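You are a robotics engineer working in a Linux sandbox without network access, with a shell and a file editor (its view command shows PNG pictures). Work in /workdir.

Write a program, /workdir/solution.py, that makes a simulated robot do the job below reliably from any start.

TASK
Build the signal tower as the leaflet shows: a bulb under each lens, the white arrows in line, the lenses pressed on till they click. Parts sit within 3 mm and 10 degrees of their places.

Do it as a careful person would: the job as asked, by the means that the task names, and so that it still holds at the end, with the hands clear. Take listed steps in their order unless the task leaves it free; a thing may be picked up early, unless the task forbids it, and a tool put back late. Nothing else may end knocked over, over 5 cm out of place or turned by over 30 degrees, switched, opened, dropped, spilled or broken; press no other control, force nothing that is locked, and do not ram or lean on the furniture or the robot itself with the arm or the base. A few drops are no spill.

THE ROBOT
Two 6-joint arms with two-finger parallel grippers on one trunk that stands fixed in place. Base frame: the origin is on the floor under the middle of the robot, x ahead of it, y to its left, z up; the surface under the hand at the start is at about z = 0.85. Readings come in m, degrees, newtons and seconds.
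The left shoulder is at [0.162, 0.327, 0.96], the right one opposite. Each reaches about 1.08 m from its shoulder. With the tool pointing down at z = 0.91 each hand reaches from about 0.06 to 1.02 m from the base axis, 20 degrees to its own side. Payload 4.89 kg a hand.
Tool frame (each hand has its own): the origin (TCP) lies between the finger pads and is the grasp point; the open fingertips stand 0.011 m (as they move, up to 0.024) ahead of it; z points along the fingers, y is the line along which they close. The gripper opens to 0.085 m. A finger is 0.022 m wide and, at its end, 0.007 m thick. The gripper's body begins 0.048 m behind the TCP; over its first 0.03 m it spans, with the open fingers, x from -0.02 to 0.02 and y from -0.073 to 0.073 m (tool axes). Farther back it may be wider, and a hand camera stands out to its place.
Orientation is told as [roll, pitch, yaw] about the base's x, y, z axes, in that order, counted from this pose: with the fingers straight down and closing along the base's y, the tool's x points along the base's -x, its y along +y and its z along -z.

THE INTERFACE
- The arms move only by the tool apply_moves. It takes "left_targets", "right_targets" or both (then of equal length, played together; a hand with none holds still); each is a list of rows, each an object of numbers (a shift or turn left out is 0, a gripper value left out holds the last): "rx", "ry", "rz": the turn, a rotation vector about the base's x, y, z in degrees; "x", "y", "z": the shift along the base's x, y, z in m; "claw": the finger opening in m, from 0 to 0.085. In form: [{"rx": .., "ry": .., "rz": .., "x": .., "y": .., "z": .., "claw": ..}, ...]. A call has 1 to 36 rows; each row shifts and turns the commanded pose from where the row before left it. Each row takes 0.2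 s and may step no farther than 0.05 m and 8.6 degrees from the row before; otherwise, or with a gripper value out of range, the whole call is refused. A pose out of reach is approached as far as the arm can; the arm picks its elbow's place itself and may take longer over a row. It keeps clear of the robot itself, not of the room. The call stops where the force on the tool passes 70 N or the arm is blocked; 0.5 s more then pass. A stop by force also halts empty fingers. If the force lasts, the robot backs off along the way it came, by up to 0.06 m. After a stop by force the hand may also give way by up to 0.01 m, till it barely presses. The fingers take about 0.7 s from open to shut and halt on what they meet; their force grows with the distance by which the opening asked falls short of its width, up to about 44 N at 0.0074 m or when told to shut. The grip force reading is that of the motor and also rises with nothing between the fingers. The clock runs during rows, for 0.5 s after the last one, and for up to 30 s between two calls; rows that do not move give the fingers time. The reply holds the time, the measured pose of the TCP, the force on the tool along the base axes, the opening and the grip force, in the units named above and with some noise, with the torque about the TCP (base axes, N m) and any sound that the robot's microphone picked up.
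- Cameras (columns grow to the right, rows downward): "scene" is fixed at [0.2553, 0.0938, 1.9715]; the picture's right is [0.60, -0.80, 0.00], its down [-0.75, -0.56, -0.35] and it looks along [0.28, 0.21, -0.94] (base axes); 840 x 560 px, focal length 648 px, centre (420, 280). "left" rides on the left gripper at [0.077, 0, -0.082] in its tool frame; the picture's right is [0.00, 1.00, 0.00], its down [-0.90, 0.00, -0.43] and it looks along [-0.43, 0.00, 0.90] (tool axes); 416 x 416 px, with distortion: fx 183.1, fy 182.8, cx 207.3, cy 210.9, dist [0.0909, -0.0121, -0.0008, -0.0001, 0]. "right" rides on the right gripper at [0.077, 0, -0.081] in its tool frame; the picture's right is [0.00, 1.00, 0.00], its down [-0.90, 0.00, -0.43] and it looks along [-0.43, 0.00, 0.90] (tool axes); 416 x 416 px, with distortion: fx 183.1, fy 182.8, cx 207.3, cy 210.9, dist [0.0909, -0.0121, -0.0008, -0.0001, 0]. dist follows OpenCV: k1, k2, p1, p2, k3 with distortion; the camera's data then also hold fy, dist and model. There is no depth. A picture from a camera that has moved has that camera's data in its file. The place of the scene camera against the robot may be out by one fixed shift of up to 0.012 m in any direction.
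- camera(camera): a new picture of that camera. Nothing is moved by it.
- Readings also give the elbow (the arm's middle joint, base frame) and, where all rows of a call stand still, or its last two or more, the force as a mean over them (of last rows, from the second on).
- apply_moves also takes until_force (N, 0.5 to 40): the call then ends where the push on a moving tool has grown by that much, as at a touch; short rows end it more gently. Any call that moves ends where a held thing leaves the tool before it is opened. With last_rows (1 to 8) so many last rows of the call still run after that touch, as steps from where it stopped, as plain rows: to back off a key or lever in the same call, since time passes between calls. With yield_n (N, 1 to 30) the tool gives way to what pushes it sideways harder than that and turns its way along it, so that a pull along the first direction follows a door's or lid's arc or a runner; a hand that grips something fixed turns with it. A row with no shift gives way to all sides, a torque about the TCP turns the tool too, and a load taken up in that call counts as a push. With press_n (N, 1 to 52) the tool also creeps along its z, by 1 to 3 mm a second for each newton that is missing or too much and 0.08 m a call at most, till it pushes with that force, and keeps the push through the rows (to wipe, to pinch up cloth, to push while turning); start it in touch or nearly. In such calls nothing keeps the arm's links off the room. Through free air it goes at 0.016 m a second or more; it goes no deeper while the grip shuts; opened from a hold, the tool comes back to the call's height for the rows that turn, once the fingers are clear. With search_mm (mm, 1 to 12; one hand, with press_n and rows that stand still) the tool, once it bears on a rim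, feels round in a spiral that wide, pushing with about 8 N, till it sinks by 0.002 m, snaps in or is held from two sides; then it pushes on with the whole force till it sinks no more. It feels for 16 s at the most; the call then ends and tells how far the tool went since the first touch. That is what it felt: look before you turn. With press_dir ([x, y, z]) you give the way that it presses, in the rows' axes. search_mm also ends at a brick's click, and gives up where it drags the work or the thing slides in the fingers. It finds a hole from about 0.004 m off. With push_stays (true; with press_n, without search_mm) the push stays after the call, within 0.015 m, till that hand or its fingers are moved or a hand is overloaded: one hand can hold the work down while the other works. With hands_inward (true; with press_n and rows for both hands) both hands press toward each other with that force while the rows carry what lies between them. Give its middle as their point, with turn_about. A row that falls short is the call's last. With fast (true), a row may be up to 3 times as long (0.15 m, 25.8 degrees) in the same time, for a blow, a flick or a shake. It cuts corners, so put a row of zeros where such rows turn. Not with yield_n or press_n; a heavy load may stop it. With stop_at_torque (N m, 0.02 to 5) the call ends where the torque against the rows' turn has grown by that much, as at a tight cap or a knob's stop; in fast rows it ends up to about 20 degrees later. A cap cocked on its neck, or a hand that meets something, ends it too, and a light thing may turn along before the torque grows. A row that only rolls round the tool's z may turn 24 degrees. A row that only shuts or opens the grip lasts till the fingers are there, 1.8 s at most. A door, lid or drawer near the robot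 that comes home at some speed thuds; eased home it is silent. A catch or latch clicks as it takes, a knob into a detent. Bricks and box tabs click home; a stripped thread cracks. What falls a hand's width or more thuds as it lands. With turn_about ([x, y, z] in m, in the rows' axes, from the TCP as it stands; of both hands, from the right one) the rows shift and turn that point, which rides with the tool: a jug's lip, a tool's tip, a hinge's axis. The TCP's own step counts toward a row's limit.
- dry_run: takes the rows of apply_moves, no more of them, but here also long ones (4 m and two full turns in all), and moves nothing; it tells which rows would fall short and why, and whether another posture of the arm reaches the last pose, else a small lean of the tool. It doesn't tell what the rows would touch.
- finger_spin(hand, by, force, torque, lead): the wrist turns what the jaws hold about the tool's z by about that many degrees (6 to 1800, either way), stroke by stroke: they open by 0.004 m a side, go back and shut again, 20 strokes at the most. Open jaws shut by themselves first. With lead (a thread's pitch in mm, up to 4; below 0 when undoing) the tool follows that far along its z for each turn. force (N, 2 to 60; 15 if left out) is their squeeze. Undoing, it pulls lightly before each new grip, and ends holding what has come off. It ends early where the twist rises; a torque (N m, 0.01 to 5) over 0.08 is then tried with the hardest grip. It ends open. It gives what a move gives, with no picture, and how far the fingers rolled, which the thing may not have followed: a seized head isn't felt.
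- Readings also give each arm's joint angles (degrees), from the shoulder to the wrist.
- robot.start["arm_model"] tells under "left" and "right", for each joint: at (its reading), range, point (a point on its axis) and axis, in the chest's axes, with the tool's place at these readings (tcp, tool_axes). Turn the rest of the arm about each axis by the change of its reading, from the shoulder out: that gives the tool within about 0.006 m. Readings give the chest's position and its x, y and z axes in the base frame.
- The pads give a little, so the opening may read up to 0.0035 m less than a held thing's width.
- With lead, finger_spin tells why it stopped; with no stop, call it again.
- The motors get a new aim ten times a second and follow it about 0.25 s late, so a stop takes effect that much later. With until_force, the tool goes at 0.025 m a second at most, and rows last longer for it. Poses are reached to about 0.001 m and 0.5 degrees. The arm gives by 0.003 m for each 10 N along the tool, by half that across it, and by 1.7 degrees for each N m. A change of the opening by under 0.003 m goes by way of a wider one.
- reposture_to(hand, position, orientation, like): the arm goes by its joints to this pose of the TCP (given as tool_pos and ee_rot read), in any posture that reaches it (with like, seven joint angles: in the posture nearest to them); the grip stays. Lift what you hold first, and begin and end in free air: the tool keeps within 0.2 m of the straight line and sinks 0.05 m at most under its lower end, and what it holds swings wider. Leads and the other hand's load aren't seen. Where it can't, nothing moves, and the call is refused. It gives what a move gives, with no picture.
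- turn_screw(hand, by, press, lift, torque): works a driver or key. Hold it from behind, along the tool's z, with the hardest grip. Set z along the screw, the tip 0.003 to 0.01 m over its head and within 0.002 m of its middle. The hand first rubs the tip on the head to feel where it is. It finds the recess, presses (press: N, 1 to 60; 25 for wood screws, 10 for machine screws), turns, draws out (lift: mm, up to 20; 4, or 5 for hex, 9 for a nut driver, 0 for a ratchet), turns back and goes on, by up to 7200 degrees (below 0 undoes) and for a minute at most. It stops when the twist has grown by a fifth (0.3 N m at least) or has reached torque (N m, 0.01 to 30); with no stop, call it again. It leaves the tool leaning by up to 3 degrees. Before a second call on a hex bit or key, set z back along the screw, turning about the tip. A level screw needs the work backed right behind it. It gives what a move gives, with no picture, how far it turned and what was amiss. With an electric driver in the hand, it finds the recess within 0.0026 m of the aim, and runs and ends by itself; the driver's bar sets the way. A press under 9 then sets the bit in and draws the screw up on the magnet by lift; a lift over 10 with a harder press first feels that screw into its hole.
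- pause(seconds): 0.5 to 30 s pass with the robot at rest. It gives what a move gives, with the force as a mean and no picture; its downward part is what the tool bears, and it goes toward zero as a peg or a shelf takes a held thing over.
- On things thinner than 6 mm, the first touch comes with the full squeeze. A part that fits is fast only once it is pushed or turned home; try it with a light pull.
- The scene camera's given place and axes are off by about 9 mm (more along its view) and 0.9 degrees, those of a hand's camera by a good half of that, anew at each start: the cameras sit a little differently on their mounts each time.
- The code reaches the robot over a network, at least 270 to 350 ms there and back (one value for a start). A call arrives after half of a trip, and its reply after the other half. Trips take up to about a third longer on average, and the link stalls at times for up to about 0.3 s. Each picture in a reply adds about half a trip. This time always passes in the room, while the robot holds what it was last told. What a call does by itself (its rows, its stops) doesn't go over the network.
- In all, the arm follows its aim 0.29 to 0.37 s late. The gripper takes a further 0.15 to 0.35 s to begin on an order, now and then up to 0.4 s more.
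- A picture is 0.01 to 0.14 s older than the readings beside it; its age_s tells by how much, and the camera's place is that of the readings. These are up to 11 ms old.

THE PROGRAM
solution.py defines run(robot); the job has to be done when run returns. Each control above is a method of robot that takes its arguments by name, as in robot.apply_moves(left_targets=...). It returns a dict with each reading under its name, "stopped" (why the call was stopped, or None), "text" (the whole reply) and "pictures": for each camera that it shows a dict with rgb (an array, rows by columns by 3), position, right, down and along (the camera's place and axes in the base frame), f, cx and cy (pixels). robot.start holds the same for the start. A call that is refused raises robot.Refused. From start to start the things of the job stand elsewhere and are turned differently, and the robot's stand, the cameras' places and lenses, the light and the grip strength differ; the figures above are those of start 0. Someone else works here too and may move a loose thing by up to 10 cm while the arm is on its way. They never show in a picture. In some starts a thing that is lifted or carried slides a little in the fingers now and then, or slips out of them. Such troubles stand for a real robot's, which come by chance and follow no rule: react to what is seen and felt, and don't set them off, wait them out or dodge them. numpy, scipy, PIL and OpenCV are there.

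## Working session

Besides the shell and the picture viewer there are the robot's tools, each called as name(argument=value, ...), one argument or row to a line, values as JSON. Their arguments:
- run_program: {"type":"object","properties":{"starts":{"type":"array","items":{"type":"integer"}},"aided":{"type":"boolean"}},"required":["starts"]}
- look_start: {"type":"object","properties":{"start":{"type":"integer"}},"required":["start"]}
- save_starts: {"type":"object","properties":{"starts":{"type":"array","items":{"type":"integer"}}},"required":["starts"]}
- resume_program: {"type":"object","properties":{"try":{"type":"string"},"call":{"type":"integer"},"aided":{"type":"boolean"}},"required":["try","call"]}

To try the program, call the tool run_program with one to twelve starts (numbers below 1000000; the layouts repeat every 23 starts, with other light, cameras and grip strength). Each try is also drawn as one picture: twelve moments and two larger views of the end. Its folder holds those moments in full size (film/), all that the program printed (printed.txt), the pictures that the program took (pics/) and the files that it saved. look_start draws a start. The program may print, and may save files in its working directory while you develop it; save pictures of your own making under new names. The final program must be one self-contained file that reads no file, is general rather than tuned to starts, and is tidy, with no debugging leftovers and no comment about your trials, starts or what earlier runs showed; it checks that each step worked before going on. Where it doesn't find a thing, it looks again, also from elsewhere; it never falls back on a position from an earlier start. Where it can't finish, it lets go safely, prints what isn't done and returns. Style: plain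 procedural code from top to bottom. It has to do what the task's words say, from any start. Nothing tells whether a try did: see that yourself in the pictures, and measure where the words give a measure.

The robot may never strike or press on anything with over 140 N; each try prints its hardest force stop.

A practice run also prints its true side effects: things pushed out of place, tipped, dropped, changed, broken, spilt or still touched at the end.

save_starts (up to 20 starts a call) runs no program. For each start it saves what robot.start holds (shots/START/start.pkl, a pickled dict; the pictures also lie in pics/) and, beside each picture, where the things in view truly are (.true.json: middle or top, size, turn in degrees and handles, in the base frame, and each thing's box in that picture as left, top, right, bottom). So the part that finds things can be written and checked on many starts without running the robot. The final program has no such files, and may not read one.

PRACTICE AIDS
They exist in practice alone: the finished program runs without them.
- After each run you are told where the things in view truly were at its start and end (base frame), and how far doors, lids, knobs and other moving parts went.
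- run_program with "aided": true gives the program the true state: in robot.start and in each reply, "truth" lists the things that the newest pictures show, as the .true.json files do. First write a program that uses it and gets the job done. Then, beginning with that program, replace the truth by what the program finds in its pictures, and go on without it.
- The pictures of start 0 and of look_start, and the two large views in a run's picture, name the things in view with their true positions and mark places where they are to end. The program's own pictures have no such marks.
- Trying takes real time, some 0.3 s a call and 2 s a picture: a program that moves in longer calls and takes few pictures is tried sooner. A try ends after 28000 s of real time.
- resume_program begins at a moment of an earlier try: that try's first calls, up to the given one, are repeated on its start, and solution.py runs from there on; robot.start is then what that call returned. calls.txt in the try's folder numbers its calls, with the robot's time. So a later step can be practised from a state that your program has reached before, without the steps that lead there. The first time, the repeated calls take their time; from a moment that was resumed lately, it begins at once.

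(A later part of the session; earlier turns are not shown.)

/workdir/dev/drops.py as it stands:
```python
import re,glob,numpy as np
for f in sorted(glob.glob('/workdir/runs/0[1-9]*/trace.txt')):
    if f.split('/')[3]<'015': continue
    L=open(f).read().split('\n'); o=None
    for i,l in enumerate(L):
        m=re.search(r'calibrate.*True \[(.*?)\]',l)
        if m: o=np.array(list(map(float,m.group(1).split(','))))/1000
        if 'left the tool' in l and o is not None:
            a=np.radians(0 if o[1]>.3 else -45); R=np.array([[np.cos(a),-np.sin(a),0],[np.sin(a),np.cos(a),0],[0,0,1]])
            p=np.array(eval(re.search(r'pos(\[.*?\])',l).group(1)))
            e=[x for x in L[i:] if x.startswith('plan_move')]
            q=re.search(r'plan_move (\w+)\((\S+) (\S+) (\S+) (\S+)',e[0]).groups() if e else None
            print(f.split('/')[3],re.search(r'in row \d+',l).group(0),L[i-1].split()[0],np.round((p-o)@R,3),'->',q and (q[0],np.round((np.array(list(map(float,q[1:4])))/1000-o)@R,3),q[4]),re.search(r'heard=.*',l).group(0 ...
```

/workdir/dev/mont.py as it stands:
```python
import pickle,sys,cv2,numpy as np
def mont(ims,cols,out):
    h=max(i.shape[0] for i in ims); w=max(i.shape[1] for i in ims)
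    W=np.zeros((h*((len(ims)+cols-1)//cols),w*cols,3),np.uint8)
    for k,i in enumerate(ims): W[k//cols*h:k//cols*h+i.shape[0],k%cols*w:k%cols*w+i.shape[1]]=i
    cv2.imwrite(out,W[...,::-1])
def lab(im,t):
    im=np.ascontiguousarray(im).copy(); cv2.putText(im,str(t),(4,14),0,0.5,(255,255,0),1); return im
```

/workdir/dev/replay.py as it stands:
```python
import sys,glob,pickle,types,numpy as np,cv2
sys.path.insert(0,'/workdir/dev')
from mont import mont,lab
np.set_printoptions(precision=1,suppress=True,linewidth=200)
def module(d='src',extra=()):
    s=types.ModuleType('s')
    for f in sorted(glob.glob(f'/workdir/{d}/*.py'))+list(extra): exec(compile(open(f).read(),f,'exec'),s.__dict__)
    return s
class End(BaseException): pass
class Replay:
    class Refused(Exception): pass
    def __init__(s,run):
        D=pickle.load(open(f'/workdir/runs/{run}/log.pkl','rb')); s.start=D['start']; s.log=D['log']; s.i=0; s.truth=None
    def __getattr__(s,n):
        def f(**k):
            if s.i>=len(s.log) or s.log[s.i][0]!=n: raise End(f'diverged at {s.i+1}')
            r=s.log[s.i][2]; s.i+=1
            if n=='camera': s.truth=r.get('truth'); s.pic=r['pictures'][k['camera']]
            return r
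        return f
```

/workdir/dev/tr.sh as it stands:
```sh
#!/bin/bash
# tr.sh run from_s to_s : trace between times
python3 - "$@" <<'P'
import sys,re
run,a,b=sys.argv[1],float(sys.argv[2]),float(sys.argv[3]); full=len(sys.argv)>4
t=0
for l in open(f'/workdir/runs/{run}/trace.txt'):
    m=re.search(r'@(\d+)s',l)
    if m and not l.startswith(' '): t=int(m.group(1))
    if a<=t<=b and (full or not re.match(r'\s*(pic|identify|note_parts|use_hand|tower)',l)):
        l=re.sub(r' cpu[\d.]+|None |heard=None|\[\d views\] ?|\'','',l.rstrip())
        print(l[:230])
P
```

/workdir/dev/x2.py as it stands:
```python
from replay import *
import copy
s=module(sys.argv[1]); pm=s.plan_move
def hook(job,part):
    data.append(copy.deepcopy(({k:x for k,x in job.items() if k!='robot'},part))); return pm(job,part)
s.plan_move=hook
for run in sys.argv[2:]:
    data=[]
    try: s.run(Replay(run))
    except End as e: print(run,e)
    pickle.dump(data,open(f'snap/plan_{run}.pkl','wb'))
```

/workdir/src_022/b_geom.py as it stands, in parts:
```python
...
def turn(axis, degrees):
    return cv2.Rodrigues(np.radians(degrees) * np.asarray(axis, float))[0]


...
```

run_program(
  starts=[111,112,113,114,115,116,117,118,119,120,121,122],
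)

```text
start 111: the program ran to its end; ended at 719 s after 285 calls; force stops 0; side effects: none; picture: runs/022_start111/film.png
truly, at the start (base frame, m): bulb middle [0.72, -0.1, 0.865], turned 154.0 degrees; bulb middle [0.812, -0.03, 0.877], turned 89.0 degrees; bulb middle [0.799, -0.253, 0.877], turned -19.0 degrees; green lens middle [0.612, -0.375, 0.874], turned 61.0 degrees; orange lens middle [1.0, -0.103, 0.874], turned 101.0 degrees; red lens middle [0.577, -0.143, 0.871], turned -86.0 degrees; black cylinder middle [0.867, -0.351, 0.909], turned 13.0 degrees; black cylinder middle [0.867, -0.278, 0.909], turned -24.0 degrees; tower foot middle [0.813, -0.148, 0.903], turned -135.0 degrees
truly, at the end (base frame, m): bulb middle [0.813, -0.149, 0.992], turned -107.0 degrees; bulb middle [0.797, -0.016, 0.858], turned 16.0 degrees; green lens middle [0.813, -0.148, 0.961], turned -133.0 degrees; orange lens middle [1.461, -0.533, 0.875], turned -47.0 degrees; red lens middle [0.577, -0.143, 0.871], turned -86.0 degrees
truly, parts that move: emergency stop button slides from 0 (shut) to 5 (open) mm: 0 at the start, 0 to 0 on the way, 0 at the end; loose back film margin turns from -100 (shut) to 100 (open) degrees: -0 at the start, -0 to -0 on the way, -0 at the end; loose front film margin turns from -100 (shut) to 100 (open) degrees: 0.1 at the start, 0.1 to 0.1 on the way, 0.1 at the end
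The orange slipped from the fingers.
Not done: orange, bulb, red
heard [(75, 'snap'), (111, 'thud'), (152, 'thud')]

start 112: the program ran to its end; ended at 555 s after 196 calls; force stops 0; side effects: none; picture: runs/022_start112/film.png
truly, at the start (base frame, m): bulb middle [0.955, -0.054, 0.865], turned 23.0 degrees; bulb middle [0.731, 0.045, 0.865], turned -166.0 degrees; bulb middle [0.705, -0.262, 0.877], turned -87.0 degrees; green lens middle [0.659, -0.389, 0.874], turned 73.0 degrees; orange lens middle [0.677, -0.051, 0.874], turned -97.0 degrees; red lens middle [0.545, -0.358, 0.871], turned 116.0 degrees; black cylinder middle [0.796, -0.278, 0.909], turned -24.0 degrees; black cylinder middle [0.796, -0.351, 0.909], turned 13.0 degrees; tower foot middle [0.742, -0.148, 0.903], turned -135.0 degrees; grey kit board middle [0.739, -0.145, 0.86], turned -135.0 degrees; black cylinder middle [0.87, -0.276, 0.909], turned -61.0 degrees; black cylinder middle [0.871, -0.348, 0.909], turned 50.0 degrees
truly, at the end (base frame, m): bulb middle [0.743, -0.149, 0.952], turned 122.0 degrees; bulb middle [0.743, -0.148, 1.032], turned -71.0 degrees; bulb middle [0.742, -0.149, 0.992], turned 2.0 degrees; green lens middle [0.742, -0.148, 0.961], turned -136.0 degrees; orange lens middle [0.742, -0.148, 1.001], turned -135.0 degrees; red lens middle [0.742, -0.148, 1.038], turned -138.0 degrees
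truly, parts that move: loose back film margin turns from -100 (shut) to 100 (open) degrees: -0 at the start, -0 to -0 on the way, -0 at the end; emergency stop button slides from 0 (shut) to 5 (open) mm: 0 at the start, 0 to 0 on the way, 0 at the end
The tower is built.
heard [(75, 'snap'), (132, 'snap'), (174, 'pop'), (185, 'snap'), (192, 'snap')]

start 113: the program ran to its end; ended at 539 s after 201 calls; force stops 0; side effects: none; picture: runs/022_start113/film.png
truly, at the start (base frame, m): bulb middle [0.395, 0.408, 0.865], turned 10.0 degrees; bulb middle [0.396, 0.549, 0.865], turned 40.0 degrees; bulb middle [0.519, 0.643, 0.865], turned 46.0 degrees; green lens middle [0.632, 0.186, 0.874], turned -4.0 degrees; orange lens middle [0.536, 0.552, 0.886], turned -30.0 degrees; red lens middle [0.476, 0.122, 0.883], turned 18.0 degrees; emergency stop button middle [0.538, 0.936, 0.995], slid to 0.0 (shut 0.0, open 0.005); loose front film margin middle [0.534, 1.01, 0.922], turned to 0.1 degrees (shut -100.0, open 100.0); wooden dowel middle [0.573, 0.94, 0.899], turned -55.0 degrees; tower foot middle [0.53, 0.37, 0.903], turned -90.0 degrees; teach pendant middle [0.63, 1.021, 0.951], turned -90.0 degrees; grey kit board middle [0.525, 0.37, 0.86], turned -90.0 degrees; black cylinder middle [0.66, 0.317, 0.909], turned 21.0 degrees; black cylinder middle [0.712, 0.264, 0.909], turned 58.0 degrees
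truly, at the end (base frame, m): green lens middle [0.53, 0.37, 0.961], turned -89.0 degrees; orange lens middle [0.53, 0.37, 1.001], turned -90.0 degrees; red lens middle [0.53, 0.37, 1.038], turned -93.0 degrees; tower foot middle [0.53, 0.37, 0.903], turned -90.0 degrees; grey kit board middle [0.525, 0.37, 0.86], turned -90.0 degrees
truly, parts that move: emergency stop button slides from 0 (shut) to 5 (open) mm: 0 at the start, 0 to 0 on the way, 0 at the end; loose front film margin turns from -100 (shut) to 100 (open) degrees: 0.1 at the start, 0.1 to 0.1 on the way, 0.1 at the end; loose back film margin turns from -100 (shut) to 100 (open) degrees: -0 at the start, -0 to -0 on the way, -0 at the end
The tower is built.
heard [(91, 'snap'), (142, 'snap'), (198, 'snap')]

start 114: the program ran to its end; ended at 473 s after 175 calls; force stops 0; side effects: none; picture: runs/022_start114/film.png
truly, at the start (base frame, m): bulb middle [0.722, 0.086, 0.877], turned -79.0 degrees; bulb middle [0.738, -0.16, 0.865], turned 44.0 degrees; bulb middle [0.946, 0.109, 0.877], turned -116.0 degrees; green lens middle [0.587, -0.013, 0.881], turned 112.0 degrees; orange lens middle [0.788, 0.195, 0.874], turned -135.0 degrees; red lens middle [0.541, -0.095, 0.883], turned -38.0 degrees; tower foot middle [0.742, -0.007, 0.903], turned -135.0 degrees; black cylinder middle [0.796, -0.136, 0.909], turned -24.0 degrees; black cylinder middle [0.796, -0.21, 0.909], turned 13.0 degrees
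truly, at the end (base frame, m): green lens middle [0.742, -0.007, 0.961], turned -134.0 degrees; orange lens middle [0.742, -0.007, 1.001], turned -135.0 degrees; red lens middle [0.742, -0.007, 1.038], turned -135.0 degrees
truly, parts that move: emergency stop button slides from 0 (shut) to 5 (open) mm: 0 at the start, 0 to 0 on the way, 0 at the end
The tower is built.
heard [(70, 'snap'), (121, 'snap'), (172, 'snap')]

start 115: the program ran to its end; ended at 524 s after 194 calls; force stops 0; side effects: none; picture: runs/022_start115/film.png
truly, at the start (base frame, m): bulb middle [0.43, 0.395, 0.865], turned -52.0 degrees; bulb middle [0.631, 0.448, 0.865], turned -59.0 degrees; bulb middle [0.404, 0.235, 0.865], turned -93.0 degrees; green lens middle [0.505, 0.177, 0.886], turned 5.0 degrees; orange lens middle [0.455, 0.651, 0.874], turned -111.0 degrees; red lens middle [0.636, 0.181, 0.871], turned -173.0 degrees; loose back film margin middle [0.674, 0.901, 1.019], turned to -0.0 degrees (shut -100.0, open 100.0); emergency stop button middle [0.538, 0.936, 0.995], slid to 0.0 (shut 0.0, open 0.005); tower foot middle [0.53, 0.37, 0.903], turned -90.0 degrees; grey kit board middle [0.525, 0.37, 0.86], turned -90.0 degrees; black cylinder middle [0.759, 0.424, 0.909], turned -53.0 degrees; black cylinder middle [0.71, 0.37, 0.909], turned -16.0 degrees; black cylinder middle [0.813, 0.478, 0.909], turned -90.0 degrees; black cylinder middle [0.66, 0.317, 0.909], turned 21.0 degrees; wooden dowel middle [0.573, 0.94, 0.899], turned -55.0 degrees
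truly, at the end (base frame, m): green lens middle [0.53, 0.37, 0.961], turned -90.0 degrees; orange lens middle [0.53, 0.37, 1.001], turned -90.0 degrees; red lens middle [0.53, 0.37, 1.038], turned -89.0 degrees; tower foot middle [0.53, 0.37, 0.903], turned -90.0 degrees; grey kit board middle [0.525, 0.37, 0.86], turned -90.0 degrees
truly, parts that move: loose back film margin turns from -100 (shut) to 100 (open) degrees: -0 at the start, -0 to -0 on the way, -0 at the end; emergency stop button slides from 0 (shut) to 5 (open) mm: 0 at the start, 0 to 0 on the way, 0 at the end; loose front film margin turns from -100 (shut) to 100 (open) degrees: 0.1 at the start, 0.1 to 0.1 on the way, 0.1 at the end
The tower is built.
heard [(89, 'snap'), (140, 'snap'), (191, 'snap')]

start 116: the program ran to its end; ended at 594 s after 214 calls; force stops 0; side effects: none; picture: runs/022_start116/film.png
truly, at the start (base frame, m): bulb middle [0.798, 0.115, 0.865], turned -12.0 degrees; bulb middle [0.714, 0.096, 0.865], turned 29.0 degrees; bulb middle [0.711, -0.283, 0.865], turned 176.0 degrees; green lens middle [0.675, 0.03, 0.874], turned -147.0 degrees; orange lens middle [0.575, -0.056, 0.874], turned 156.0 degrees; red lens middle [0.831, -0.128, 0.877], turned -48.0 degrees; tower foot middle [0.742, -0.078, 0.903], turned -135.0 degrees; grey kit board middle [0.739, -0.074, 0.86], turned -135.0 degrees; black cylinder middle [0.796, -0.281, 0.909], turned 13.0 degrees; black cylinder middle [0.796, -0.207, 0.909], turned -24.0 degrees
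truly, at the end (base frame, m): bulb middle [0.743, -0.078, 0.952], turned 87.0 degrees; bulb middle [0.742, -0.078, 0.992], turned 127.0 degrees; green lens middle [0.742, -0.078, 0.961], turned -135.0 degrees; orange lens middle [0.742, -0.078, 1.001], turned -135.0 degrees; red lens middle [0.742, -0.078, 1.038], turned -134.0 degrees
truly, parts that move: emergency stop button slides from 0 (shut) to 5 (open) mm: 0 at the start, 0 to 0 on the way, 0 at the end
The tower is built.
heard [(70, 'snap'), (123, 'snap'), (211, 'snap')]

start 117: the program ran to its end; ended at 622 s after 217 calls; force stops 0; side effects: none; picture: runs/022_start117/film.png
truly, at the start (base frame, m): bulb middle [0.408, 0.502, 0.858], turned 93.0 degrees; bulb middle [0.615, 0.622, 0.865], turned -38.0 degrees; bulb middle [0.643, 0.455, 0.865], turned -106.0 degrees; green lens middle [0.529, 0.171, 0.886], turned 82.0 degrees; orange lens middle [0.568, 0.323, 0.886], turned -170.0 degrees; red lens middle [0.411, 0.303, 0.871], turned -10.0 degrees; tower foot middle [0.53, 0.42, 0.903], turned -90.0 degrees; black cylinder middle [0.71, 0.42, 0.909], turned -16.0 degrees; grey kit board middle [0.525, 0.42, 0.86], turned -90.0 degrees; black cylinder middle [0.66, 0.367, 0.909], turned 21.0 degrees; black cylinder middle [0.759, 0.474, 0.909], turned -53.0 degrees; black cylinder middle [0.813, 0.528, 0.909], turned -90.0 degrees; black cylinder middle [0.762, 0.369, 0.909], turned 95.0 degrees; black cylinder middle [0.711, 0.314, 0.909], turned 58.0 degrees
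truly, at the end (base frame, m): green lens middle [0.53, 0.42, 0.961], turned -89.0 degrees; orange lens middle [0.53, 0.42, 1.001], turned -88.0 degrees; red lens middle [0.53, 0.42, 1.038], turned -89.0 degrees; tower foot middle [0.53, 0.42, 0.903], turned -90.0 degrees; grey kit board middle [0.525, 0.42, 0.86], turned -90.0 degrees
truly, parts that move: emergency stop button slides from 0 (shut) to 5 (open) mm: 0 at the start, 0 to 0 on the way, 0 at the end; loose front film margin turns from -100 (shut) to 100 (open) degrees: 0.1 at the start, 0.1 to 0.1 on the way, 0.1 at the end
The tower is built.
heard [(72, 'snap'), (123, 'snap'), (214, 'snap')]

start 118: the program ran to its end; ended at 653 s after 231 calls; force stops 0; side effects: none; picture: runs/022_start118/film.png
truly, at the start (base frame, m): bulb middle [0.589, 0.651, 0.858], turned -8.0 degrees; bulb middle [0.408, 0.31, 0.865], turned -85.0 degrees; bulb middle [0.615, 0.528, 0.865], turned -74.0 degrees; green lens middle [0.627, 0.446, 0.88], turned 87.0 degrees; orange lens middle [0.485, 0.236, 0.886], turned 142.0 degrees; red lens middle [0.381, 0.505, 0.871], turned -11.0 degrees; tower foot middle [0.53, 0.37, 0.903], turned -90.0 degrees; grey kit board middle [0.525, 0.37, 0.86], turned -90.0 degrees; black cylinder middle [0.66, 0.317, 0.909], turned 21.0 degrees; black cylinder middle [0.712, 0.264, 0.909], turned 58.0 degrees; black cylinder middle [0.71, 0.37, 0.909], turned -16.0 degrees
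truly, at the end (base frame, m): green lens middle [0.53, 0.37, 0.961], turned -90.0 degrees; orange lens middle [0.53, 0.37, 1.001], turned -91.0 degrees; red lens middle [0.53, 0.37, 1.038], turned -89.0 degrees; tower foot middle [0.53, 0.37, 0.903], turned -90.0 degrees; grey kit board middle [0.525, 0.37, 0.86], turned -90.0 degrees
truly, parts that move: emergency stop button slides from 0 (shut) to 5 (open) mm: 0 at the start, 0 to 0 on the way, 0 at the end; loose front film margin turns from -100 (shut) to 100 (open) degrees: 0.1 at the start, 0.1 to 0.1 on the way, 0.1 at the end
The tower is built.
heard [(92, 'snap'), (143, 'snap'), (228, 'snap')]

start 119: the program ran to its end; ended at 585 s after 202 calls; force stops 0; side effects: none; picture: runs/022_start119/film.png
truly, at the start (base frame, m): bulb middle [0.391, 0.475, 0.865], turned -165.0 degrees; bulb middle [0.384, 0.593, 0.858], turned -87.0 degrees; bulb middle [0.507, 0.461, 0.877], turned -79.0 degrees; green lens middle [0.485, 0.124, 0.886], turned -146.0 degrees; orange lens middle [0.572, 0.249, 0.886], turned 63.0 degrees; red lens middle [0.577, 0.077, 0.871], turned -12.0 degrees; tower foot middle [0.53, 0.37, 0.903], turned -90.0 degrees; grey kit board middle [0.525, 0.37, 0.86], turned -90.0 degrees; black cylinder middle [0.712, 0.264, 0.909], turned 58.0 degrees; black cylinder middle [0.66, 0.317, 0.909], turned 21.0 degrees
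truly, at the end (base frame, m): green lens middle [0.53, 0.37, 0.961], turned -90.0 degrees; orange lens middle [0.53, 0.37, 1.001], turned -90.0 degrees; red lens middle [0.53, 0.37, 1.038], turned -89.0 degrees; tower foot middle [0.53, 0.37, 0.903], turned -90.0 degrees; grey kit board middle [0.525, 0.37, 0.86], turned -90.0 degrees
truly, parts that move: emergency stop button slides from 0 (shut) to 5 (open) mm: 0 at the start, 0 to 0 on the way, 0 at the end; loose front film margin turns from -100 (shut) to 100 (open) degrees: 0.1 at the start, 0.1 to 0.1 on the way, 0.1 at the end
The tower is built.
heard [(70, 'snap'), (124, 'snap'), (199, 'snap')]

start 120: the program ran to its end; ended at 1521 s after 552 calls; force stops 0; side effects: none; picture: runs/022_start120/film.png
truly, at the start (base frame, m): bulb middle [0.845, -0.114, 0.865], turned 170.0 degrees; bulb middle [0.725, 0.07, 0.865], turned -86.0 degrees; bulb middle [0.646, -0.124, 0.877], turned -77.0 degrees; green lens middle [0.566, -0.325, 0.874], turned 180.0 degrees; orange lens middle [0.786, 0.137, 0.874], turned 30.0 degrees; red lens middle [0.647, -0.018, 0.877], turned 25.0 degrees; black cylinder middle [0.796, -0.281, 0.909], turned 13.0 degrees; black cylinder middle [0.796, -0.207, 0.909], turned -24.0 degrees; tower foot middle [0.742, -0.078, 0.903], turned -135.0 degrees
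truly, at the end (base frame, m): bulb middle [0.742, -0.077, 0.952], turned -91.0 degrees; bulb middle [0.743, -0.078, 0.992], turned 13.0 degrees; bulb middle [0.742, -0.078, 1.032], turned 21.0 degrees; green lens middle [0.742, -0.078, 0.961], turned -134.0 degrees; orange lens middle [0.742, -0.078, 1.001], turned -136.0 degrees; red lens middle [0.742, -0.078, 1.038], turned -134.0 degrees
truly, parts that move: emergency stop button slides from 0 (shut) to 5 (open) mm: 0 at the start, 0 to 0 on the way, 0 at the end
The green slipped from the fingers.
The red slipped from the fingers.
The red slipped from the fingers.
The red slipped from the fingers.
The red slipped from the fingers.
The tower is built.
heard [(106, 'snap'), (157, 'snap'), (549, 'snap')]

start 121: the program ran to its end; ended at 591 s after 212 calls; force stops 0; side effects: none; picture: runs/022_start121/film.png
truly, at the start (base frame, m): bulb middle [0.532, 0.57, 0.865], turned -80.0 degrees; bulb middle [0.672, 0.657, 0.858], turned 2.0 degrees; bulb middle [0.506, 0.199, 0.865], turned 151.0 degrees; green lens middle [0.528, 0.366, 0.881], turned 170.0 degrees; orange lens middle [0.727, 0.558, 0.88], turned 163.0 degrees; red lens middle [0.52, 0.44, 0.871], turned -97.0 degrees; tower foot middle [0.63, 0.37, 0.903], turned -90.0 degrees; grey kit board middle [0.625, 0.37, 0.86], turned -90.0 degrees
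truly, at the end (base frame, m): green lens middle [0.63, 0.37, 0.961], turned -89.0 degrees; orange lens middle [0.63, 0.37, 1.001], turned -89.0 degrees; red lens middle [0.63, 0.37, 1.038], turned -90.0 degrees
truly, parts that move: loose back film margin turns from -100 (shut) to 100 (open) degrees: -0 at the start, -0 to -0 on the way, -0 at the end; loose front film margin turns from -100 (shut) to 100 (open) degrees: 0.1 at the start, 0.1 to 0.1 on the way, 0.1 at the end; emergency stop button slides from 0 (shut) to 5 (open) mm: 0 at the start, 0 to 0 on the way, 0 at the end
The tower is built.
heard [(70, 'snap'), (123, 'snap'), (209, 'snap')]

start 122: the program ran to its end; ended at 496 s after 182 calls; force stops 0; side effects: none; picture: runs/022_start122/film.png
truly, at the start (base frame, m): bulb middle [0.389, 0.388, 0.865], turned -99.0 degrees; bulb middle [0.397, 0.464, 0.865], turned -129.0 degrees; bulb middle [0.484, 0.449, 0.877], turned -105.0 degrees; green lens middle [0.624, 0.114, 0.88], turned 0.0 degrees; orange lens middle [0.432, 0.606, 0.881], turned -78.0 degrees; red lens middle [0.516, 0.075, 0.871], turned 88.0 degrees; tower foot middle [0.53, 0.37, 0.903], turned -90.0 degrees; grey kit board middle [0.525, 0.37, 0.86], turned -90.0 degrees; black cylinder middle [0.712, 0.264, 0.909], turned 58.0 degrees; black cylinder middle [0.66, 0.317, 0.909], turned 21.0 degrees; black cylinder middle [0.71, 0.37, 0.909], turned -16.0 degrees
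truly, at the end (base frame, m): green lens middle [0.53, 0.37, 0.961], turned -89.0 degrees; orange lens middle [0.53, 0.37, 1.001], turned -90.0 degrees; red lens middle [0.53, 0.37, 1.038], turned -89.0 degrees; tower foot middle [0.53, 0.37, 0.903], turned -90.0 degrees; grey kit board middle [0.525, 0.37, 0.86], turned -90.0 degrees
truly, parts that move: loose back film margin turns from -100 (shut) to 100 (open) degrees: -0 at the start, -0 to -0 on the way, -0 at the end; emergency stop button slides from 0 (shut) to 5 (open) mm: 0 at the start, 0 to 0 on the way, 0 at the end; loose front film margin turns from -100 (shut) to 100 (open) degrees: 0.1 at the start, 0.1 to 0.1 on the way, 0.1 at the end
The tower is built.
heard [(75, 'snap'), (126, 'snap'), (179, 'snap')]
```

```bash
cd /workdir; python3 dev/drops.py | tail -8; dev/tr.sh 022_start111 190 440 | cut -c1-210
```

```text
020_start60 in row 21 set_down [-0.134 -0.161  0.105] -> ('red', array([-0.308, -0.198,  0.026]), 't90') heard=None
020_start60 in row 8 pick_up [-0.299 -0.208  0.1  ] -> None heard=thud, thud
022_start111 in row 10 travel [0.07  0.099 0.307] -> None heard=thud
022_start120 in row 9 travel [ 0.021 -0.116  0.152] -> ('green', array([ 0.008, -0.237,  0.035]), 't0') heard=None
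022_start120 in row 8 travel [-0.08  -0.026  0.188] -> ('red', array([-0.287,  0.247,  0.025]), 't90') heard=None
022_start120 in row 7 pick_up [-0.009 -0.146  0.101] -> ('red', array([-0.013, -0.144,  0.033]), 't180') heard=None
022_start120 in row 9 pick_up [-0.006 -0.137  0.122] -> ('red', array([-0.01 , -0.143,  0.033]), 't180') heard=None
022_start120 in row 8 travel [ 0.004 -0.142  0.121] -> ('red', array([ 0.006, -0.138,  0.033]), 't180') heard=None
finish_step  -> True  @209s
  click_home green(813.2 -147.4 962.7 t1 a37 s0.71) -> True  @209s
    #75 {until_force: 3.5} touch pos[0.8135, -0.1481, 1.0093] F[-0.2, -0.2, 0.4] gap0.0083 heard=snap
examine bulb(799.7 -251.8 876.8 t0 a37 s0.78) -> bulb(799.5 -251.9 876.4 t0 a37 s0.85) @218s
plan_move bulb(799.5 -251.9 876.4 t0 a37 s0.85) -> [grip(0.8 0.0 23.2 lean7.5 spin-165 w0.041 c5) bulb(813.6 -147.4 992.7 t0 a135*)]  @218s
insert bulb(813.6 -147.4 992.7 t0 a135*) -> True  @311s
  measure_load view -> grip(0.2 -0.1 23.8 lean7.4 spin-165 w0.041 c5)bulb(813.5 -146.3 1015.7 t0 a135) @245s
  lower bulb(813.5 -147.7 992.7 t0 a135*) 0.0130 -> 0.0051  @252s
    #91 {until_force: 2} touch pos[0.8155, -0.151, 1.0216] F[0.0, -0.1, 0.1] gap0.0157 
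  #92 {press_n: 6, yield_n: 1}  pos[0.8156, -0.1511, 1.0216] F[-1.0, 0.7, 5.2] gap0.0157 
  measure_load view -> grip(-0.3 -0.4 24.5 lean7.2 spin-165 w0.041 c5)bulb(812.7 -147.4 1015.4 t0 a135) @261s
  lower bulb(814.4 -148.4 992.7 t0 a135*) 0.0130 -> 0.0043  @269s
    #97 {until_force: 2} touch pos[0.8154, -0.1514, 1.0215] F[-0.1, -0.1, 0.7] gap0.0157 
  #98 {press_n: 6, yield_n: 1}  pos[0.8153, -0.1514, 1.0214] F[-0.3, -0.4, 6.6] gap0.0157 
  measure_load view -> grip(-0.3 -0.3 25.0 lean7.4 spin-165 w0.041 c5)bulb(814.3 -146.7 1016.1 t0 a135) @277s
  lower bulb(814.5 -149.2 992.7 t0 a135*) 0.0130 -> 0.0039  @285s
    #103 {until_force: 2} touch pos[0.816, -0.1532, 1.0215] F[-0.3, -0.8, 0.4] gap0.0157 
  #104 {press_n: 6, yield_n: 1}  pos[0.8158, -0.1536, 1.0215] F[1.1, -1.2, 4.2] gap0.0157 
  measure_load view -> grip(-0.8 -0.2 25.9 lean7.2 spin-165 w0.041 c5)bulb(813.4 -147.9 1015.5 t0 a135) @293s
  lower bulb(813.9 -150.6 992.7 t0 a135*) 0.0130 -> 0.0033  @301s
    #109 {until_force: 2} touch pos[0.8163, -0.1546, 1.0218] F[-0.6, 0.7, 0.3] gap0.0157 
  #110 {press_n: 6, yield_n: 1}  pos[0.8163, -0.1546, 1.0218] F[-0.9, 0.4, 5.6] gap0.0157 
  #111 {}  pos[0.8163, -0.1546, 1.0218] F[0.0, 0.4, 0.1] gap0.0296 heard=thud
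finish_step  -> False  @325s
examine bulb(720.2 -99.2 864.8 t0 a37 s0.80) -> bulb(719.9 -99.3 864.6 t0 a37 s0.85) @334s
plan_move bulb(719.9 -99.3 864.6 t0 a37 s0.85) -> [grip(0.0 0.0 23.2 lean-0.0 spin-105 w0.041 c7) bulb(813.5 -147.6 992.7 t0 a135*)]  @334s
insert bulb(813.5 -147.6 992.7 t0 a135*) -> True  @375s
  measure_load view -> grip(-0.7 0.1 23.9 lean-0.7 spin-105 w0.041 c7)bulb(814.2 -146.6 1016.7 t1 a135) @358s
  lower bulb(813.6 -147.4 992.7 t0 a135*) 0.0130 -> 0.0045  @366s
    #132 {until_force: 2} touch pos[0.8138, -0.1485, 1.0213] F[-0.6, -0.1, 0.7] gap0.0155 
  #133 {press_n: 6, yield_n: 1}  pos[0.8136, -0.1483, 1.0152] F[-0.3, 0.2, 6.3] gap0.0155 
finish_step  -> True  @387s
examine orange(1000.4 -102.0 874.3 t0 a37 s0.69) -> orange(1000.0 -102.4 874.4 t0 a19 s0.80) @400s
  look_at [1.0, -0.102, 0.874] -116.3134 45 ->  @400s
  look_at [1.0, -0.102, 0.874] 153.6866 45 ->  @400s
plan_move orange(1000.0 -102.4 874.4 t0 a19 s0.80) -> [grip(1.0 0.0 8.7 lean30.0 spin150 w0.075 c35) orange(665.8 -254.4 886.7 t0 a135)]  @400s
set_down orange(665.8 -254.4 886.7 t0 a135) -> False  @422s
  travel [0.669, -0.255, 0.955]  -> False  @422s
    #152 {} stopped in row 10 (right hand): the held thing left the tool; the commanded pose is now the measured one pos[0.933, -0.1266, 1.1581] F[0.3, -0.3, -0.6] gap0.0 heard=thud
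```

```bash
cd /workdir; dev/tr.sh 022_start120 440 1521 | grep -v "finish_step\|lower\|touch" | cut -c1-170
```

```text
examine bulb(645.1 -123.1 876.3 t0 a37 s0.75) -> bulb(645.5 -123.7 875.9 t0 a37 s0.86) @444s
plan_move bulb(645.5 -123.7 875.9 t0 a37 s0.86) -> [grip(0.0 0.0 23.2 lean-0.0 spin-105 w0.041 c0) bulb(741.8 -77.1 1032.2 t0 a135*)]  @444s
insert bulb(741.8 -77.1 1032.2 t0 a135*) -> True  @488s
  measure_load view -> grip(-0.4 0.2 22.6 lean-0.5 spin-105 w0.041 c0)bulb(742.1 -75.7 1056.0 t1 a136) @471s
  #174 {press_n: 6, yield_n: 1}  pos[0.7423, -0.0775, 1.0539] F[-0.5, 0.1, 5.4] gap0.0161 
examine red(645.7 -17.0 876.9 t15 a37 s0.68) -> red(646.1 -17.4 876.5 t15 a-66* s0.70) @513s
plan_move red(646.1 -17.4 876.5 t15 a-66* s0.70) -> [grip(0.0 0.0 11.9 lean-0.0 spin-0 w0.075 c11) red(741.4 -77.2 1038.2 t0 a135*)]  @513s
insert red(741.4 -77.2 1038.2 t0 a135*) -> False  @537s
  travel [0.741, -0.077, 1.074]  -> False  @537s
    #193 {} stopped in row 8 (right hand): the held thing left the tool; the commanded pose is now the measured one pos[0.6669, -0.0384, 1.0381] F[0.3, 0.1, -0.2] gap0.0 
recover  ->  @587s
examine red(708.3 295.7 869.4 t87 a-41 s0.75) -> red(713.8 300.8 875.1 t90 a-47 s0.83) @648s
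plan_move red(713.8 300.8 875.1 t90 a-47 s0.83) -> [grip(0.0 0.0 9.2 lean-67.5 spin-180 w0.067 c15) red(620.5 13.8 875.0 t90 a135)]  @648s
examine red(713.9 300.9 875.0 t91 a-46 s0.83) -> [] red(713.9 300.9 875.0 t91 a-46 s0.83) @674s
examine red(688.9 321.7 874.5 t91 a-38 s0.83) -> red(688.7 321.8 874.6 t90 a-39 s0.83) @682s
plan_move red(688.7 321.8 874.6 t90 a-39 s0.83) -> [grip(0.0 0.0 9.2 lean-67.5 spin-180 w0.067 c15) red(620.5 13.8 875.0 t90 a135)]  @682s
set_down red(620.5 13.8 875.0 t90 a135) -> True  @722s
  measure_load view -> grip(0.0 0.0 9.2 lean-67.5 spin-180 w0.067 c15)red(621.5 12.0 948.3 t90 a136) @707s
examine red(620.5 13.8 875.0 t90 a135) -> red(629.6 2.9 870.9 t179 a39 s0.87) @736s
plan_move red(629.6 2.9 870.9 t179 a39 s0.87) -> [grip(0.0 0.0 8.9 lean142.5 spin-0 w0.075 c62) red(621.7 -155.9 887.0 t90 a-75)]  @736s
set_down red(621.7 -155.9 887.0 t90 a-75) -> True  @779s
  measure_load view -> grip(-0.4 0.1 9.4 lean142.9 spin-0 w0.075 c62)red(621.2 -157.5 947.1 t91 a-74) @765s
examine red(621.7 -155.9 887.0 t90 a-75) -> red(628.2 -163.1 886.7 t90 a-75 s0.82) @790s
plan_move red(628.2 -163.1 886.7 t90 a-75 s0.82) -> [grip(3.0 0.0 10.9 lean37.5 spin-0 w0.075 c37) red(621.7 -155.9 883.2 t0 a-45)]  @790s
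  #298 {} stopped in row 7 (right hand): the held thing left the tool; the commanded pose is now the measured one pos[0.6319, -0.1742, 0.9509] F[-0.3, 0.3, -1.1] gap0.000
set_down red(621.7 -155.9 883.2 t0 a-45) -> False  @809s
recover  ->  @859s
examine red(630.7 -169.4 882.6 t179 a78 s0.82) -> red(631.0 -169.7 882.8 t180 a83 s0.85) @872s
plan_move red(631.0 -169.7 882.8 t180 a83 s0.85) -> [grip(-0.0 0.0 1.9 lean-180.0 spin-105 w0.075 c0) red(636.0 -169.9 883.2 t180 a135)]  @872s
set_down red(636.0 -169.9 883.2 t180 a135) -> True  @915s
  measure_load view -> grip(-0.3 0.3 4.4 lean-179.2 spin-105 w0.075 c0)red(636.2 -169.1 939.8 t179 a-150) @900s
examine red(636.0 -169.9 883.2 t180 a135) -> red(634.6 -170.2 882.8 t180 a49 s0.86) @923s
plan_move red(634.6 -170.2 882.8 t180 a49 s0.86) -> [grip(-0.0 0.0 1.9 lean-180.0 spin-105 w0.075 c0) red(636.0 -169.9 883.2 t180 a135)]  @923s
set_down red(636.0 -169.9 883.2 t180 a135) -> True  @966s
  measure_load view -> grip(-1.5 0.0 5.1 lean-179.5 spin-105 w0.075 c0)red(636.6 -169.6 940.2 t179 a-168) @951s
examine red(636.0 -169.9 883.2 t180 a135) -> red(633.7 -170.3 882.8 t180 a56 s0.85) @974s
plan_move red(633.7 -170.3 882.8 t180 a56 s0.85) -> [grip(-0.0 0.0 1.9 lean-180.0 spin-105 w0.075 c0) red(636.0 -169.9 883.2 t180 a135)]  @974s
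set_down red(636.0 -169.9 883.2 t180 a135) -> True  @1017s
  measure_load view -> grip(-2.6 0.3 5.0 lean-179.1 spin-105 w0.075 c0)red(638.3 -168.5 939.7 t179 a-160) @1002s
examine red(636.0 -169.9 883.2 t180 a135) -> red(634.1 -171.2 882.6 t180 a65 s0.85) @1025s
plan_move red(634.1 -171.2 882.6 t180 a65 s0.85) -> [grip(1.1 0.0 8.9 lean135.0 spin-15 w0.075 c135) red(636.0 -169.9 887.0 t90 a105)]  @1025s
  #382 {} stopped in row 9 (right hand): the held thing left the tool; the commanded pose is now the measured one pos[0.6401, -0.1693, 0.9727] F[-0.1, -0.7, -0.5] gap0.00
set_down red(636.0 -169.9 887.0 t90 a105) -> False  @1049s
recover  ->  @1099s
examine red(633.0 -170.6 882.9 t179 a38 s0.82) -> red(633.2 -171.1 883.0 t180 a89 s0.85) @1112s
plan_move red(633.2 -171.1 883.0 t180 a89 s0.85) -> [grip(-0.0 0.0 1.9 lean-180.0 spin-105 w0.075 c0) red(636.0 -169.9 883.2 t180 a135)]  @1112s
set_down red(636.0 -169.9 883.2 t180 a135) -> True  @1155s
  measure_load view -> grip(-3.3 0.2 4.4 lean-179.5 spin-105 w0.075 c0)red(639.3 -167.2 939.1 t180 a-164) @1140s
examine red(636.0 -169.9 883.2 t180 a135) -> red(634.3 -171.1 883.0 t180 a43 s0.85) @1163s
plan_move red(634.3 -171.1 883.0 t180 a43 s0.85) -> [grip(-0.0 0.0 1.9 lean-180.0 spin-105 w0.075 c0) red(636.0 -169.9 883.2 t180 a135)]  @1163s
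set_down red(636.0 -169.9 883.2 t180 a135) -> True  @1206s
  measure_load view -> grip(-1.4 -0.0 7.0 lean-179.8 spin-105 w0.075 c0)red(637.4 -169.2 938.8 t180 a133) @1191s
examine red(636.0 -169.9 883.2 t180 a135) -> red(634.4 -170.4 882.8 t180 a46 s0.85) @1214s
plan_move red(634.4 -170.4 882.8 t180 a46 s0.85) -> [grip(3.0 0.0 3.0 lean142.5 spin-0 w0.075 c35) red(636.0 -169.9 887.0 t90 a-75)]  @1214s
set_down red(636.0 -169.9 887.0 t90 a-75) -> True  @1257s
  measure_load view -> grip(3.4 -0.1 5.0 lean144.0 spin-0 w0.075 c35)red(637.7 -171.6 949.4 t91 a-74) @1241s
examine red(636.0 -169.9 887.0 t90 a-75) -> red(639.5 -169.4 886.8 t90 a-74 s0.83) @1268s
plan_move red(639.5 -169.4 886.8 t90 a-74 s0.83) -> [grip(3.0 0.0 10.9 lean37.5 spin-0 w0.075 c37) red(636.0 -169.9 883.2 t0 a-45)]  @1268s
set_down red(636.0 -169.9 883.2 t0 a-45) -> False  @1289s
  travel [0.639, -0.173, 0.954]  -> False  @1289s
    #467 {} stopped in row 8 (right hand): the held thing left the tool; the commanded pose is now the measured one pos[0.644, -0.1798, 0.9713] F[-0.4, 0.7, -0.5] gap0.0 
recover  ->  @1339s
examine red(647.7 -179.0 883.1 t180 a127 s0.83) -> red(648.3 -179.3 883.1 t180 a52 s0.85) @1353s
plan_move red(648.3 -179.3 883.1 t180 a52 s0.85) -> [grip(3.0 0.0 3.0 lean142.5 spin-0 w0.075 c77) red(650.2 -184.0 887.0 t90 a105)]  @1353s
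set_down red(650.2 -184.0 887.0 t90 a105) -> True  @1391s
  measure_load view -> grip(2.6 -0.0 4.5 lean145.0 spin0 w0.075 c77)red(649.3 -182.1 949.8 t93 a105) @1381s
examine red(650.2 -184.0 887.0 t90 a105) -> red(653.6 -191.2 886.9 t90 a107 s0.81) @1399s
plan_move red(653.6 -191.2 886.9 t90 a107 s0.81) -> [grip(3.0 0.0 10.9 lean37.5 spin-0 w0.075 c37) red(650.2 -184.0 883.2 t0 a105)]  @1399s
set_down red(650.2 -184.0 883.2 t0 a105) -> True  @1442s
  measure_load view -> grip(1.5 0.1 13.3 lean36.1 spin-36 w0.075 c37)red(651.6 -188.0 942.6 t2 a70) @1427s
examine red(650.2 -184.0 883.2 t0 a105) -> red(650.3 -183.4 882.5 t0 a107* s0.80) @1452s
plan_move red(650.3 -183.4 882.5 t0 a107* s0.80) -> [grip(0.0 0.0 11.9 lean-0.0 spin-0 w0.075 c0) red(741.4 -77.2 1038.2 t0 a135*)]  @1452s
insert red(741.4 -77.2 1038.2 t0 a135*) -> True  @1486s
  measure_load view -> grip(-0.7 0.4 11.9 lean-0.5 spin-1 w0.075 c0)red(741.8 -78.9 1063.4 t1 a134) @1475s
  click_home red(741.9 -77.2 1039.1 t0 a37 s0.64) -> True  @1516s
```

```bash
cd /workdir/dev; export OMP_NUM_THREADS=1; (python3 x2.py src_022 022_start120 022_start111 > /tmp/a.txt 2>&1 &); cat > t22.py <<'E'
from replay import *
import re
s=module(); rows=[]
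G=r'grip\((\S+) (\S+) (\S+) lean(\S+) spin(\S+)'
for f in sorted(glob.glob('../runs/0*/trace.txt')):
    if f.split('/')[2]<'015': continue
    off=np.zeros(3); on=False
    for l in open(f):
        m=re.search(r'calibrate.*True \[.*?\]\[.*?\](\[.*?\])',l)
        if m: off=np.array(eval(m.group(1)))
        if l.startswith('pick_up'): g0=np.array(list(map(float,re.search(G,l).groups()))); kind=l.split()[1][:4]
        if on and not l.startswith(' '):
            on=False
            if ok and pos is not None and g1 is not None:
                GA=s.turn((0,1,0),g1[3])@np.diag([1.,-1,-1])@s.turn(s.UP,g1[4]); A=s.turn(s.UP,az)@GA.T
                true=(tw-(pos+off))@A   # bulb middle in tool frame implied by seat
                rows.append((f.split('/')[2],g0[:3]-true,g1[:3]-true,g0[3],n))
        if l.startswith('insert') and kind=='bulb': on=True; ok='True' in l; g1=None; pos=None; tw=None; n=0
        if on:
            if 'measure_load' in l:
                n+=1
                if g1 is None: g1=np.array(list(map(float,re.search(G,l).groups())))
            m=re.search(r'lower bulb\((\S+) (\S+) (\S+) t0 a(-?\d+)',l)
            if m and tw is None: tw=np.array(list(map(float,m.groups()[:3]))); az=float(m.group(4))
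            m=re.search(r'force|press_n',l) and re.search(r'pos(\[.*?\])',l)
            if m: pos=np.array(eval(m.group(1)))*1000
P=np.array([r[1] for r in rows]); M=np.array([r[2] for r in rows]); np.set_printoptions(precision=2)
ok=np.abs(P[:,2])<4; print(len(P),ok.sum())
print('prior',P[ok].mean(0),P[ok].std(0)); print('meas',M[ok].mean(0),M[ok].std(0))
D=(M-P)[ok]; print('delta',D.mean(0),D.std(0))
X=np.c_[D,np.ones(len(D))]; K=np.linalg.lstsq(X,-P[ok],rcond=None)[0]; print(K.T,(P[ok]+X@K).std(0))
for r in rows:
    if r[4]>1 or abs(r[1][2])>2.5 or abs(r[2][2])>2.5: print(*r)
E
python3 t22.py; cd ..; grep -B8 -A6 "heard=pop" runs/022_start112/trace.txt | cut -c1-200; dev/tr.sh 022_start120 690 725 | cut -c1-200
```

```text
176 175
prior [0.15 0.02 1.03] [0.73 0.39 1.11]
meas [-0.14  0.02  0.91] [0.62 0.37 0.9 ]
delta [-0.29  0.01 -0.13] [0.37 0.15 1.2 ]
[[ 0.96 -0.02  0.2   0.15]
 [-0.1   0.77  0.   -0.05]
 [ 0.02  0.02  0.65 -0.95]] [0.57 0.37 0.79]
015_start11 [-0.21  0.46  3.97] [-0.71  0.46  2.57] -0.0 1
015_start14 [-3.2  -0.23 -0.07] [-3.2  -0.13  0.33] -7.5 3
015_start17 [ 0.06 -0.66  0.74] [-0.24 -0.66  0.84] 15.0 3
015_start5 [ 1.07 -0.41  1.88] [ 0.57 -0.21  0.98] -0.0 2
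015_start5 [ 0.86 -0.72  1.17] [ 0.56 -0.82 -0.23] -0.0 2
016_start18 [-1.12  0.12 -2.89] [-0.82  0.12 -0.89] -0.0 1
016_start18 [-0.33 -0.66  3.01] [-0.83 -0.46  1.51] -0.0 1
017_start32 [0.81 0.4  1.23] [0.41 0.3  0.13] -0.0 6
017_start32 [-0.98 -0.43  2.78] [-0.98 -0.43  2.78] 7.5 1
017_start43 [-0.56 -0.04  2.72] [-0.86  0.16  2.52] 22.5 3
017_start60 [-2.54  0.1   1.04] [-2.14  0.1   1.54] -0.0 2
017_start62 [1.08 0.11 2.57] [ 0.88  0.21 -0.03] -0.0 1
018_start100 [-0.15  0.05  0.71] [-0.35  0.05  3.01] -0.0 1
018_start104 [-0.8   0.46  1.4 ] [-1.5   0.26  3.1 ] -0.0 1
018_start105 [0.17 0.45 3.04] [-0.33  0.35  1.34] -0.0 1
018_start110 [-1.43 -0.02  0.5 ] [-1.03 -0.02  3.4 ] -0.0 1
018_start110 [ 0.82 -0.02  2.71] [ 0.92 -0.02  0.21] -0.0 1
022_start111 [ 3.96  0.73 -6.37] [ 3.36  0.63 -5.77] 7.5 4
022_start114 [ 1.16 -0.75  3.77] [-0.04 -0.75  1.67] 22.5 1
022_start116 [-0.58  0.53  1.31] [-0.38  0.33  2.61] 7.5 1
022_start116 [-1.73  0.5   3.21] [-1.13  0.4   4.01] -0.0 1
022_start116 [-0.36  0.62  2.01] [-0.76  0.62  2.71] -0.0 1
022_start122 [ 0.95 -0.06  1.07] [-0.25  0.14  2.57] -0.0 1
plan_move red(544.9 -357.0 870.6 t0 a25* s0.81) -> [grip(0.0 0.0 11.9 lean-0.0 spin-0 w0.075 c0) red(743.0 -147.7 1038.1 t0 a136*)]  @458s cpu4.1
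pick_up red(544.9 -357.0 870.6 t0 a25* s0.81) [3 views] grip(0.0 0.0 11.9 lean-0.0 spin-0 w0.075 c0) #165 -> True red(544.9 -357.0 870.4 t1 a25* s0.81) @478s cpu0.3
insert red(743.0 -147.7 1038.1 t0 a136*) -> True  @495s cpu0.4
  pic #171
  measure_load view -> None grip(-0.5 0.5 12.9 lean-0.3 spin0 w0.075 c0)red(742.2 -147.5 1060.3 t0 a136) @484s cpu0.1
  tower -> None [742.895, -147.534, 850.059] @484s cpu0.0
  lower red(742.9 -147.5 1038.1 t0 a136*) 0.0120 0.0043 -> 0.0030  @491s cpu0.0
    #173 {'until_force': 2} touch pos[0.7423, -0.1477, 1.0545] F[0.9, -0.4, -0.2] gap0.0497 heard=None
  #174 {}  pos[0.7414, -0.1464, 1.0546] F[0.1, -0.3, -0.3] gap0.0637 heard=pop
finish_step  -> True  @526s cpu1.7
    pic #177
    pic #179
    pic #181
  identify red [3 views] [0.743, -0.148, 1.038] 0.0200 -> red(743.1 -147.8 1039.0 t0 a37 s0.64)  @506s cpu1.3
  click_home red(743.1 -147.8 1039.0 t0 a37 s0.64) -> True  @526s cpu0.1
set_down red(620.5 13.8 875.0 t90 a135) -> True  @722s
  measure_load view -> grip(0.0 0.0 9.2 lean-67.5 spin-180 w0.067 c15)red(621.5 12.0 948.3 t90 a136) @707s
  lower red(620.5 13.8 875.0 t90 a135) 0.0060 -> -0.0022  @716s
    #268 {until_force: 2} touch pos[0.6239, 0.0161, 0.8816] F[0.6, 0.5, 1.0] gap0.0382 
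```

```bash
cd /workdir && ls && ls dev dev/snap && wc -l src/*.py && cat dev/build.sh
```

```text
__pycache__
dev
ls.py
pics
runs
shots
solution.py
src
src_008
src_015
src_016
src_017
src_018
src_022
start0
v
dev:
base.py
build.sh
drops.py
ds.py
e1.py
e2.py
e3.py
e4.py
e5.py
e6.py
e6h.py
e7.py
ed.py
ins.py
mc.py
mc1.txt
mc2.py
mc2.txt
mont.py
mounts.pkl
mv.py
red.pkl
replay.py
res.py
snap
t1.py
t10.py
t11.py
t12.py
t13.py
t14.py
t15.py
t16.py
t17.py
t18.py
t19.py
t2.py
t20.py
t21.py
t22.py
t3.py
t4.py
t5.py
t6.py
t7.py
t8.py
t9.py
tr.sh
trace.py
x1.py
x2.py
x3.py
x4.py
x5.py
x6.py

dev/snap:
clut_017_start16.pkl
clut_017_start22.pkl
clut_017_start31.pkl
clut_017_start32.pkl
clut_017_start34.pkl
clut_017_start39.pkl
clut_017_start40.pkl
clut_017_start42.pkl
clut_017_start43.pkl
clut_017_start45.pkl
clut_017_start60.pkl
clut_017_start62.pkl
clut_018_start100.pkl
clut_018_start101.pkl
clut_018_start102.pkl
clut_018_start103.pkl
clut_018_start104.pkl
clut_018_start105.pkl
clut_018_start106.pkl
clut_018_start107.pkl
clut_018_start108.pkl
clut_018_start109.pkl
clut_018_start110.pkl
clut_018_start45.pkl
job_017_start60.pkl
load_015_start1.pkl
load_015_start10.pkl
load_015_start11.pkl
load_015_start14.pkl
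load_015_start16.pkl
load_015_start17.pkl
load_015_start19.pkl
load_015_start2.pkl
load_015_start20.pkl
load_015_start5.pkl
load_015_start8.pkl
load_015_start9.pkl
load_016_start12.pkl
load_016_start13.pkl
load_016_start15.pkl
load_016_start16.pkl
load_016_start18.pkl
load_016_start21.pkl
load_016_start22.pkl
load_016_start26.pkl
load_016_start37.pkl
load_016_start4.pkl
load_017_start16.pkl
load_017_start22.pkl
load_017_start31.pkl
load_017_start32.pkl
load_017_start34.pkl
load_017_start39.pkl
load_017_start40.pkl
load_017_start42.pkl
load_017_start43.pkl
load_017_start45.pkl
load_017_start60.pkl
load_017_start62.pkl
near_017_start16.pkl
near_017_start22.pkl
near_017_start34.pkl
near_017_start42.pkl
near_017_start60.pkl
near_018_start103.pkl
near_018_start107.pkl
near_018_start108.pkl
near_018_start109.pkl
near_018_start45.pkl
plan_015_start16.pkl
   65 src/a_head.py
  110 src/b_geom.py
  215 src/c_vision.py
  240 src/d_find.py
  298 src/e_motion.py
  178 src/f_survey.py
  158 src/g_plan.py
  309 src/h_work.py
 1573 total
#!/bin/bash
# build.sh [extra dev files...]
cd /workdir; cat src/*.py "$@" > solution.py; python3 -m py_compile solution.py && wc -l solution.py
```

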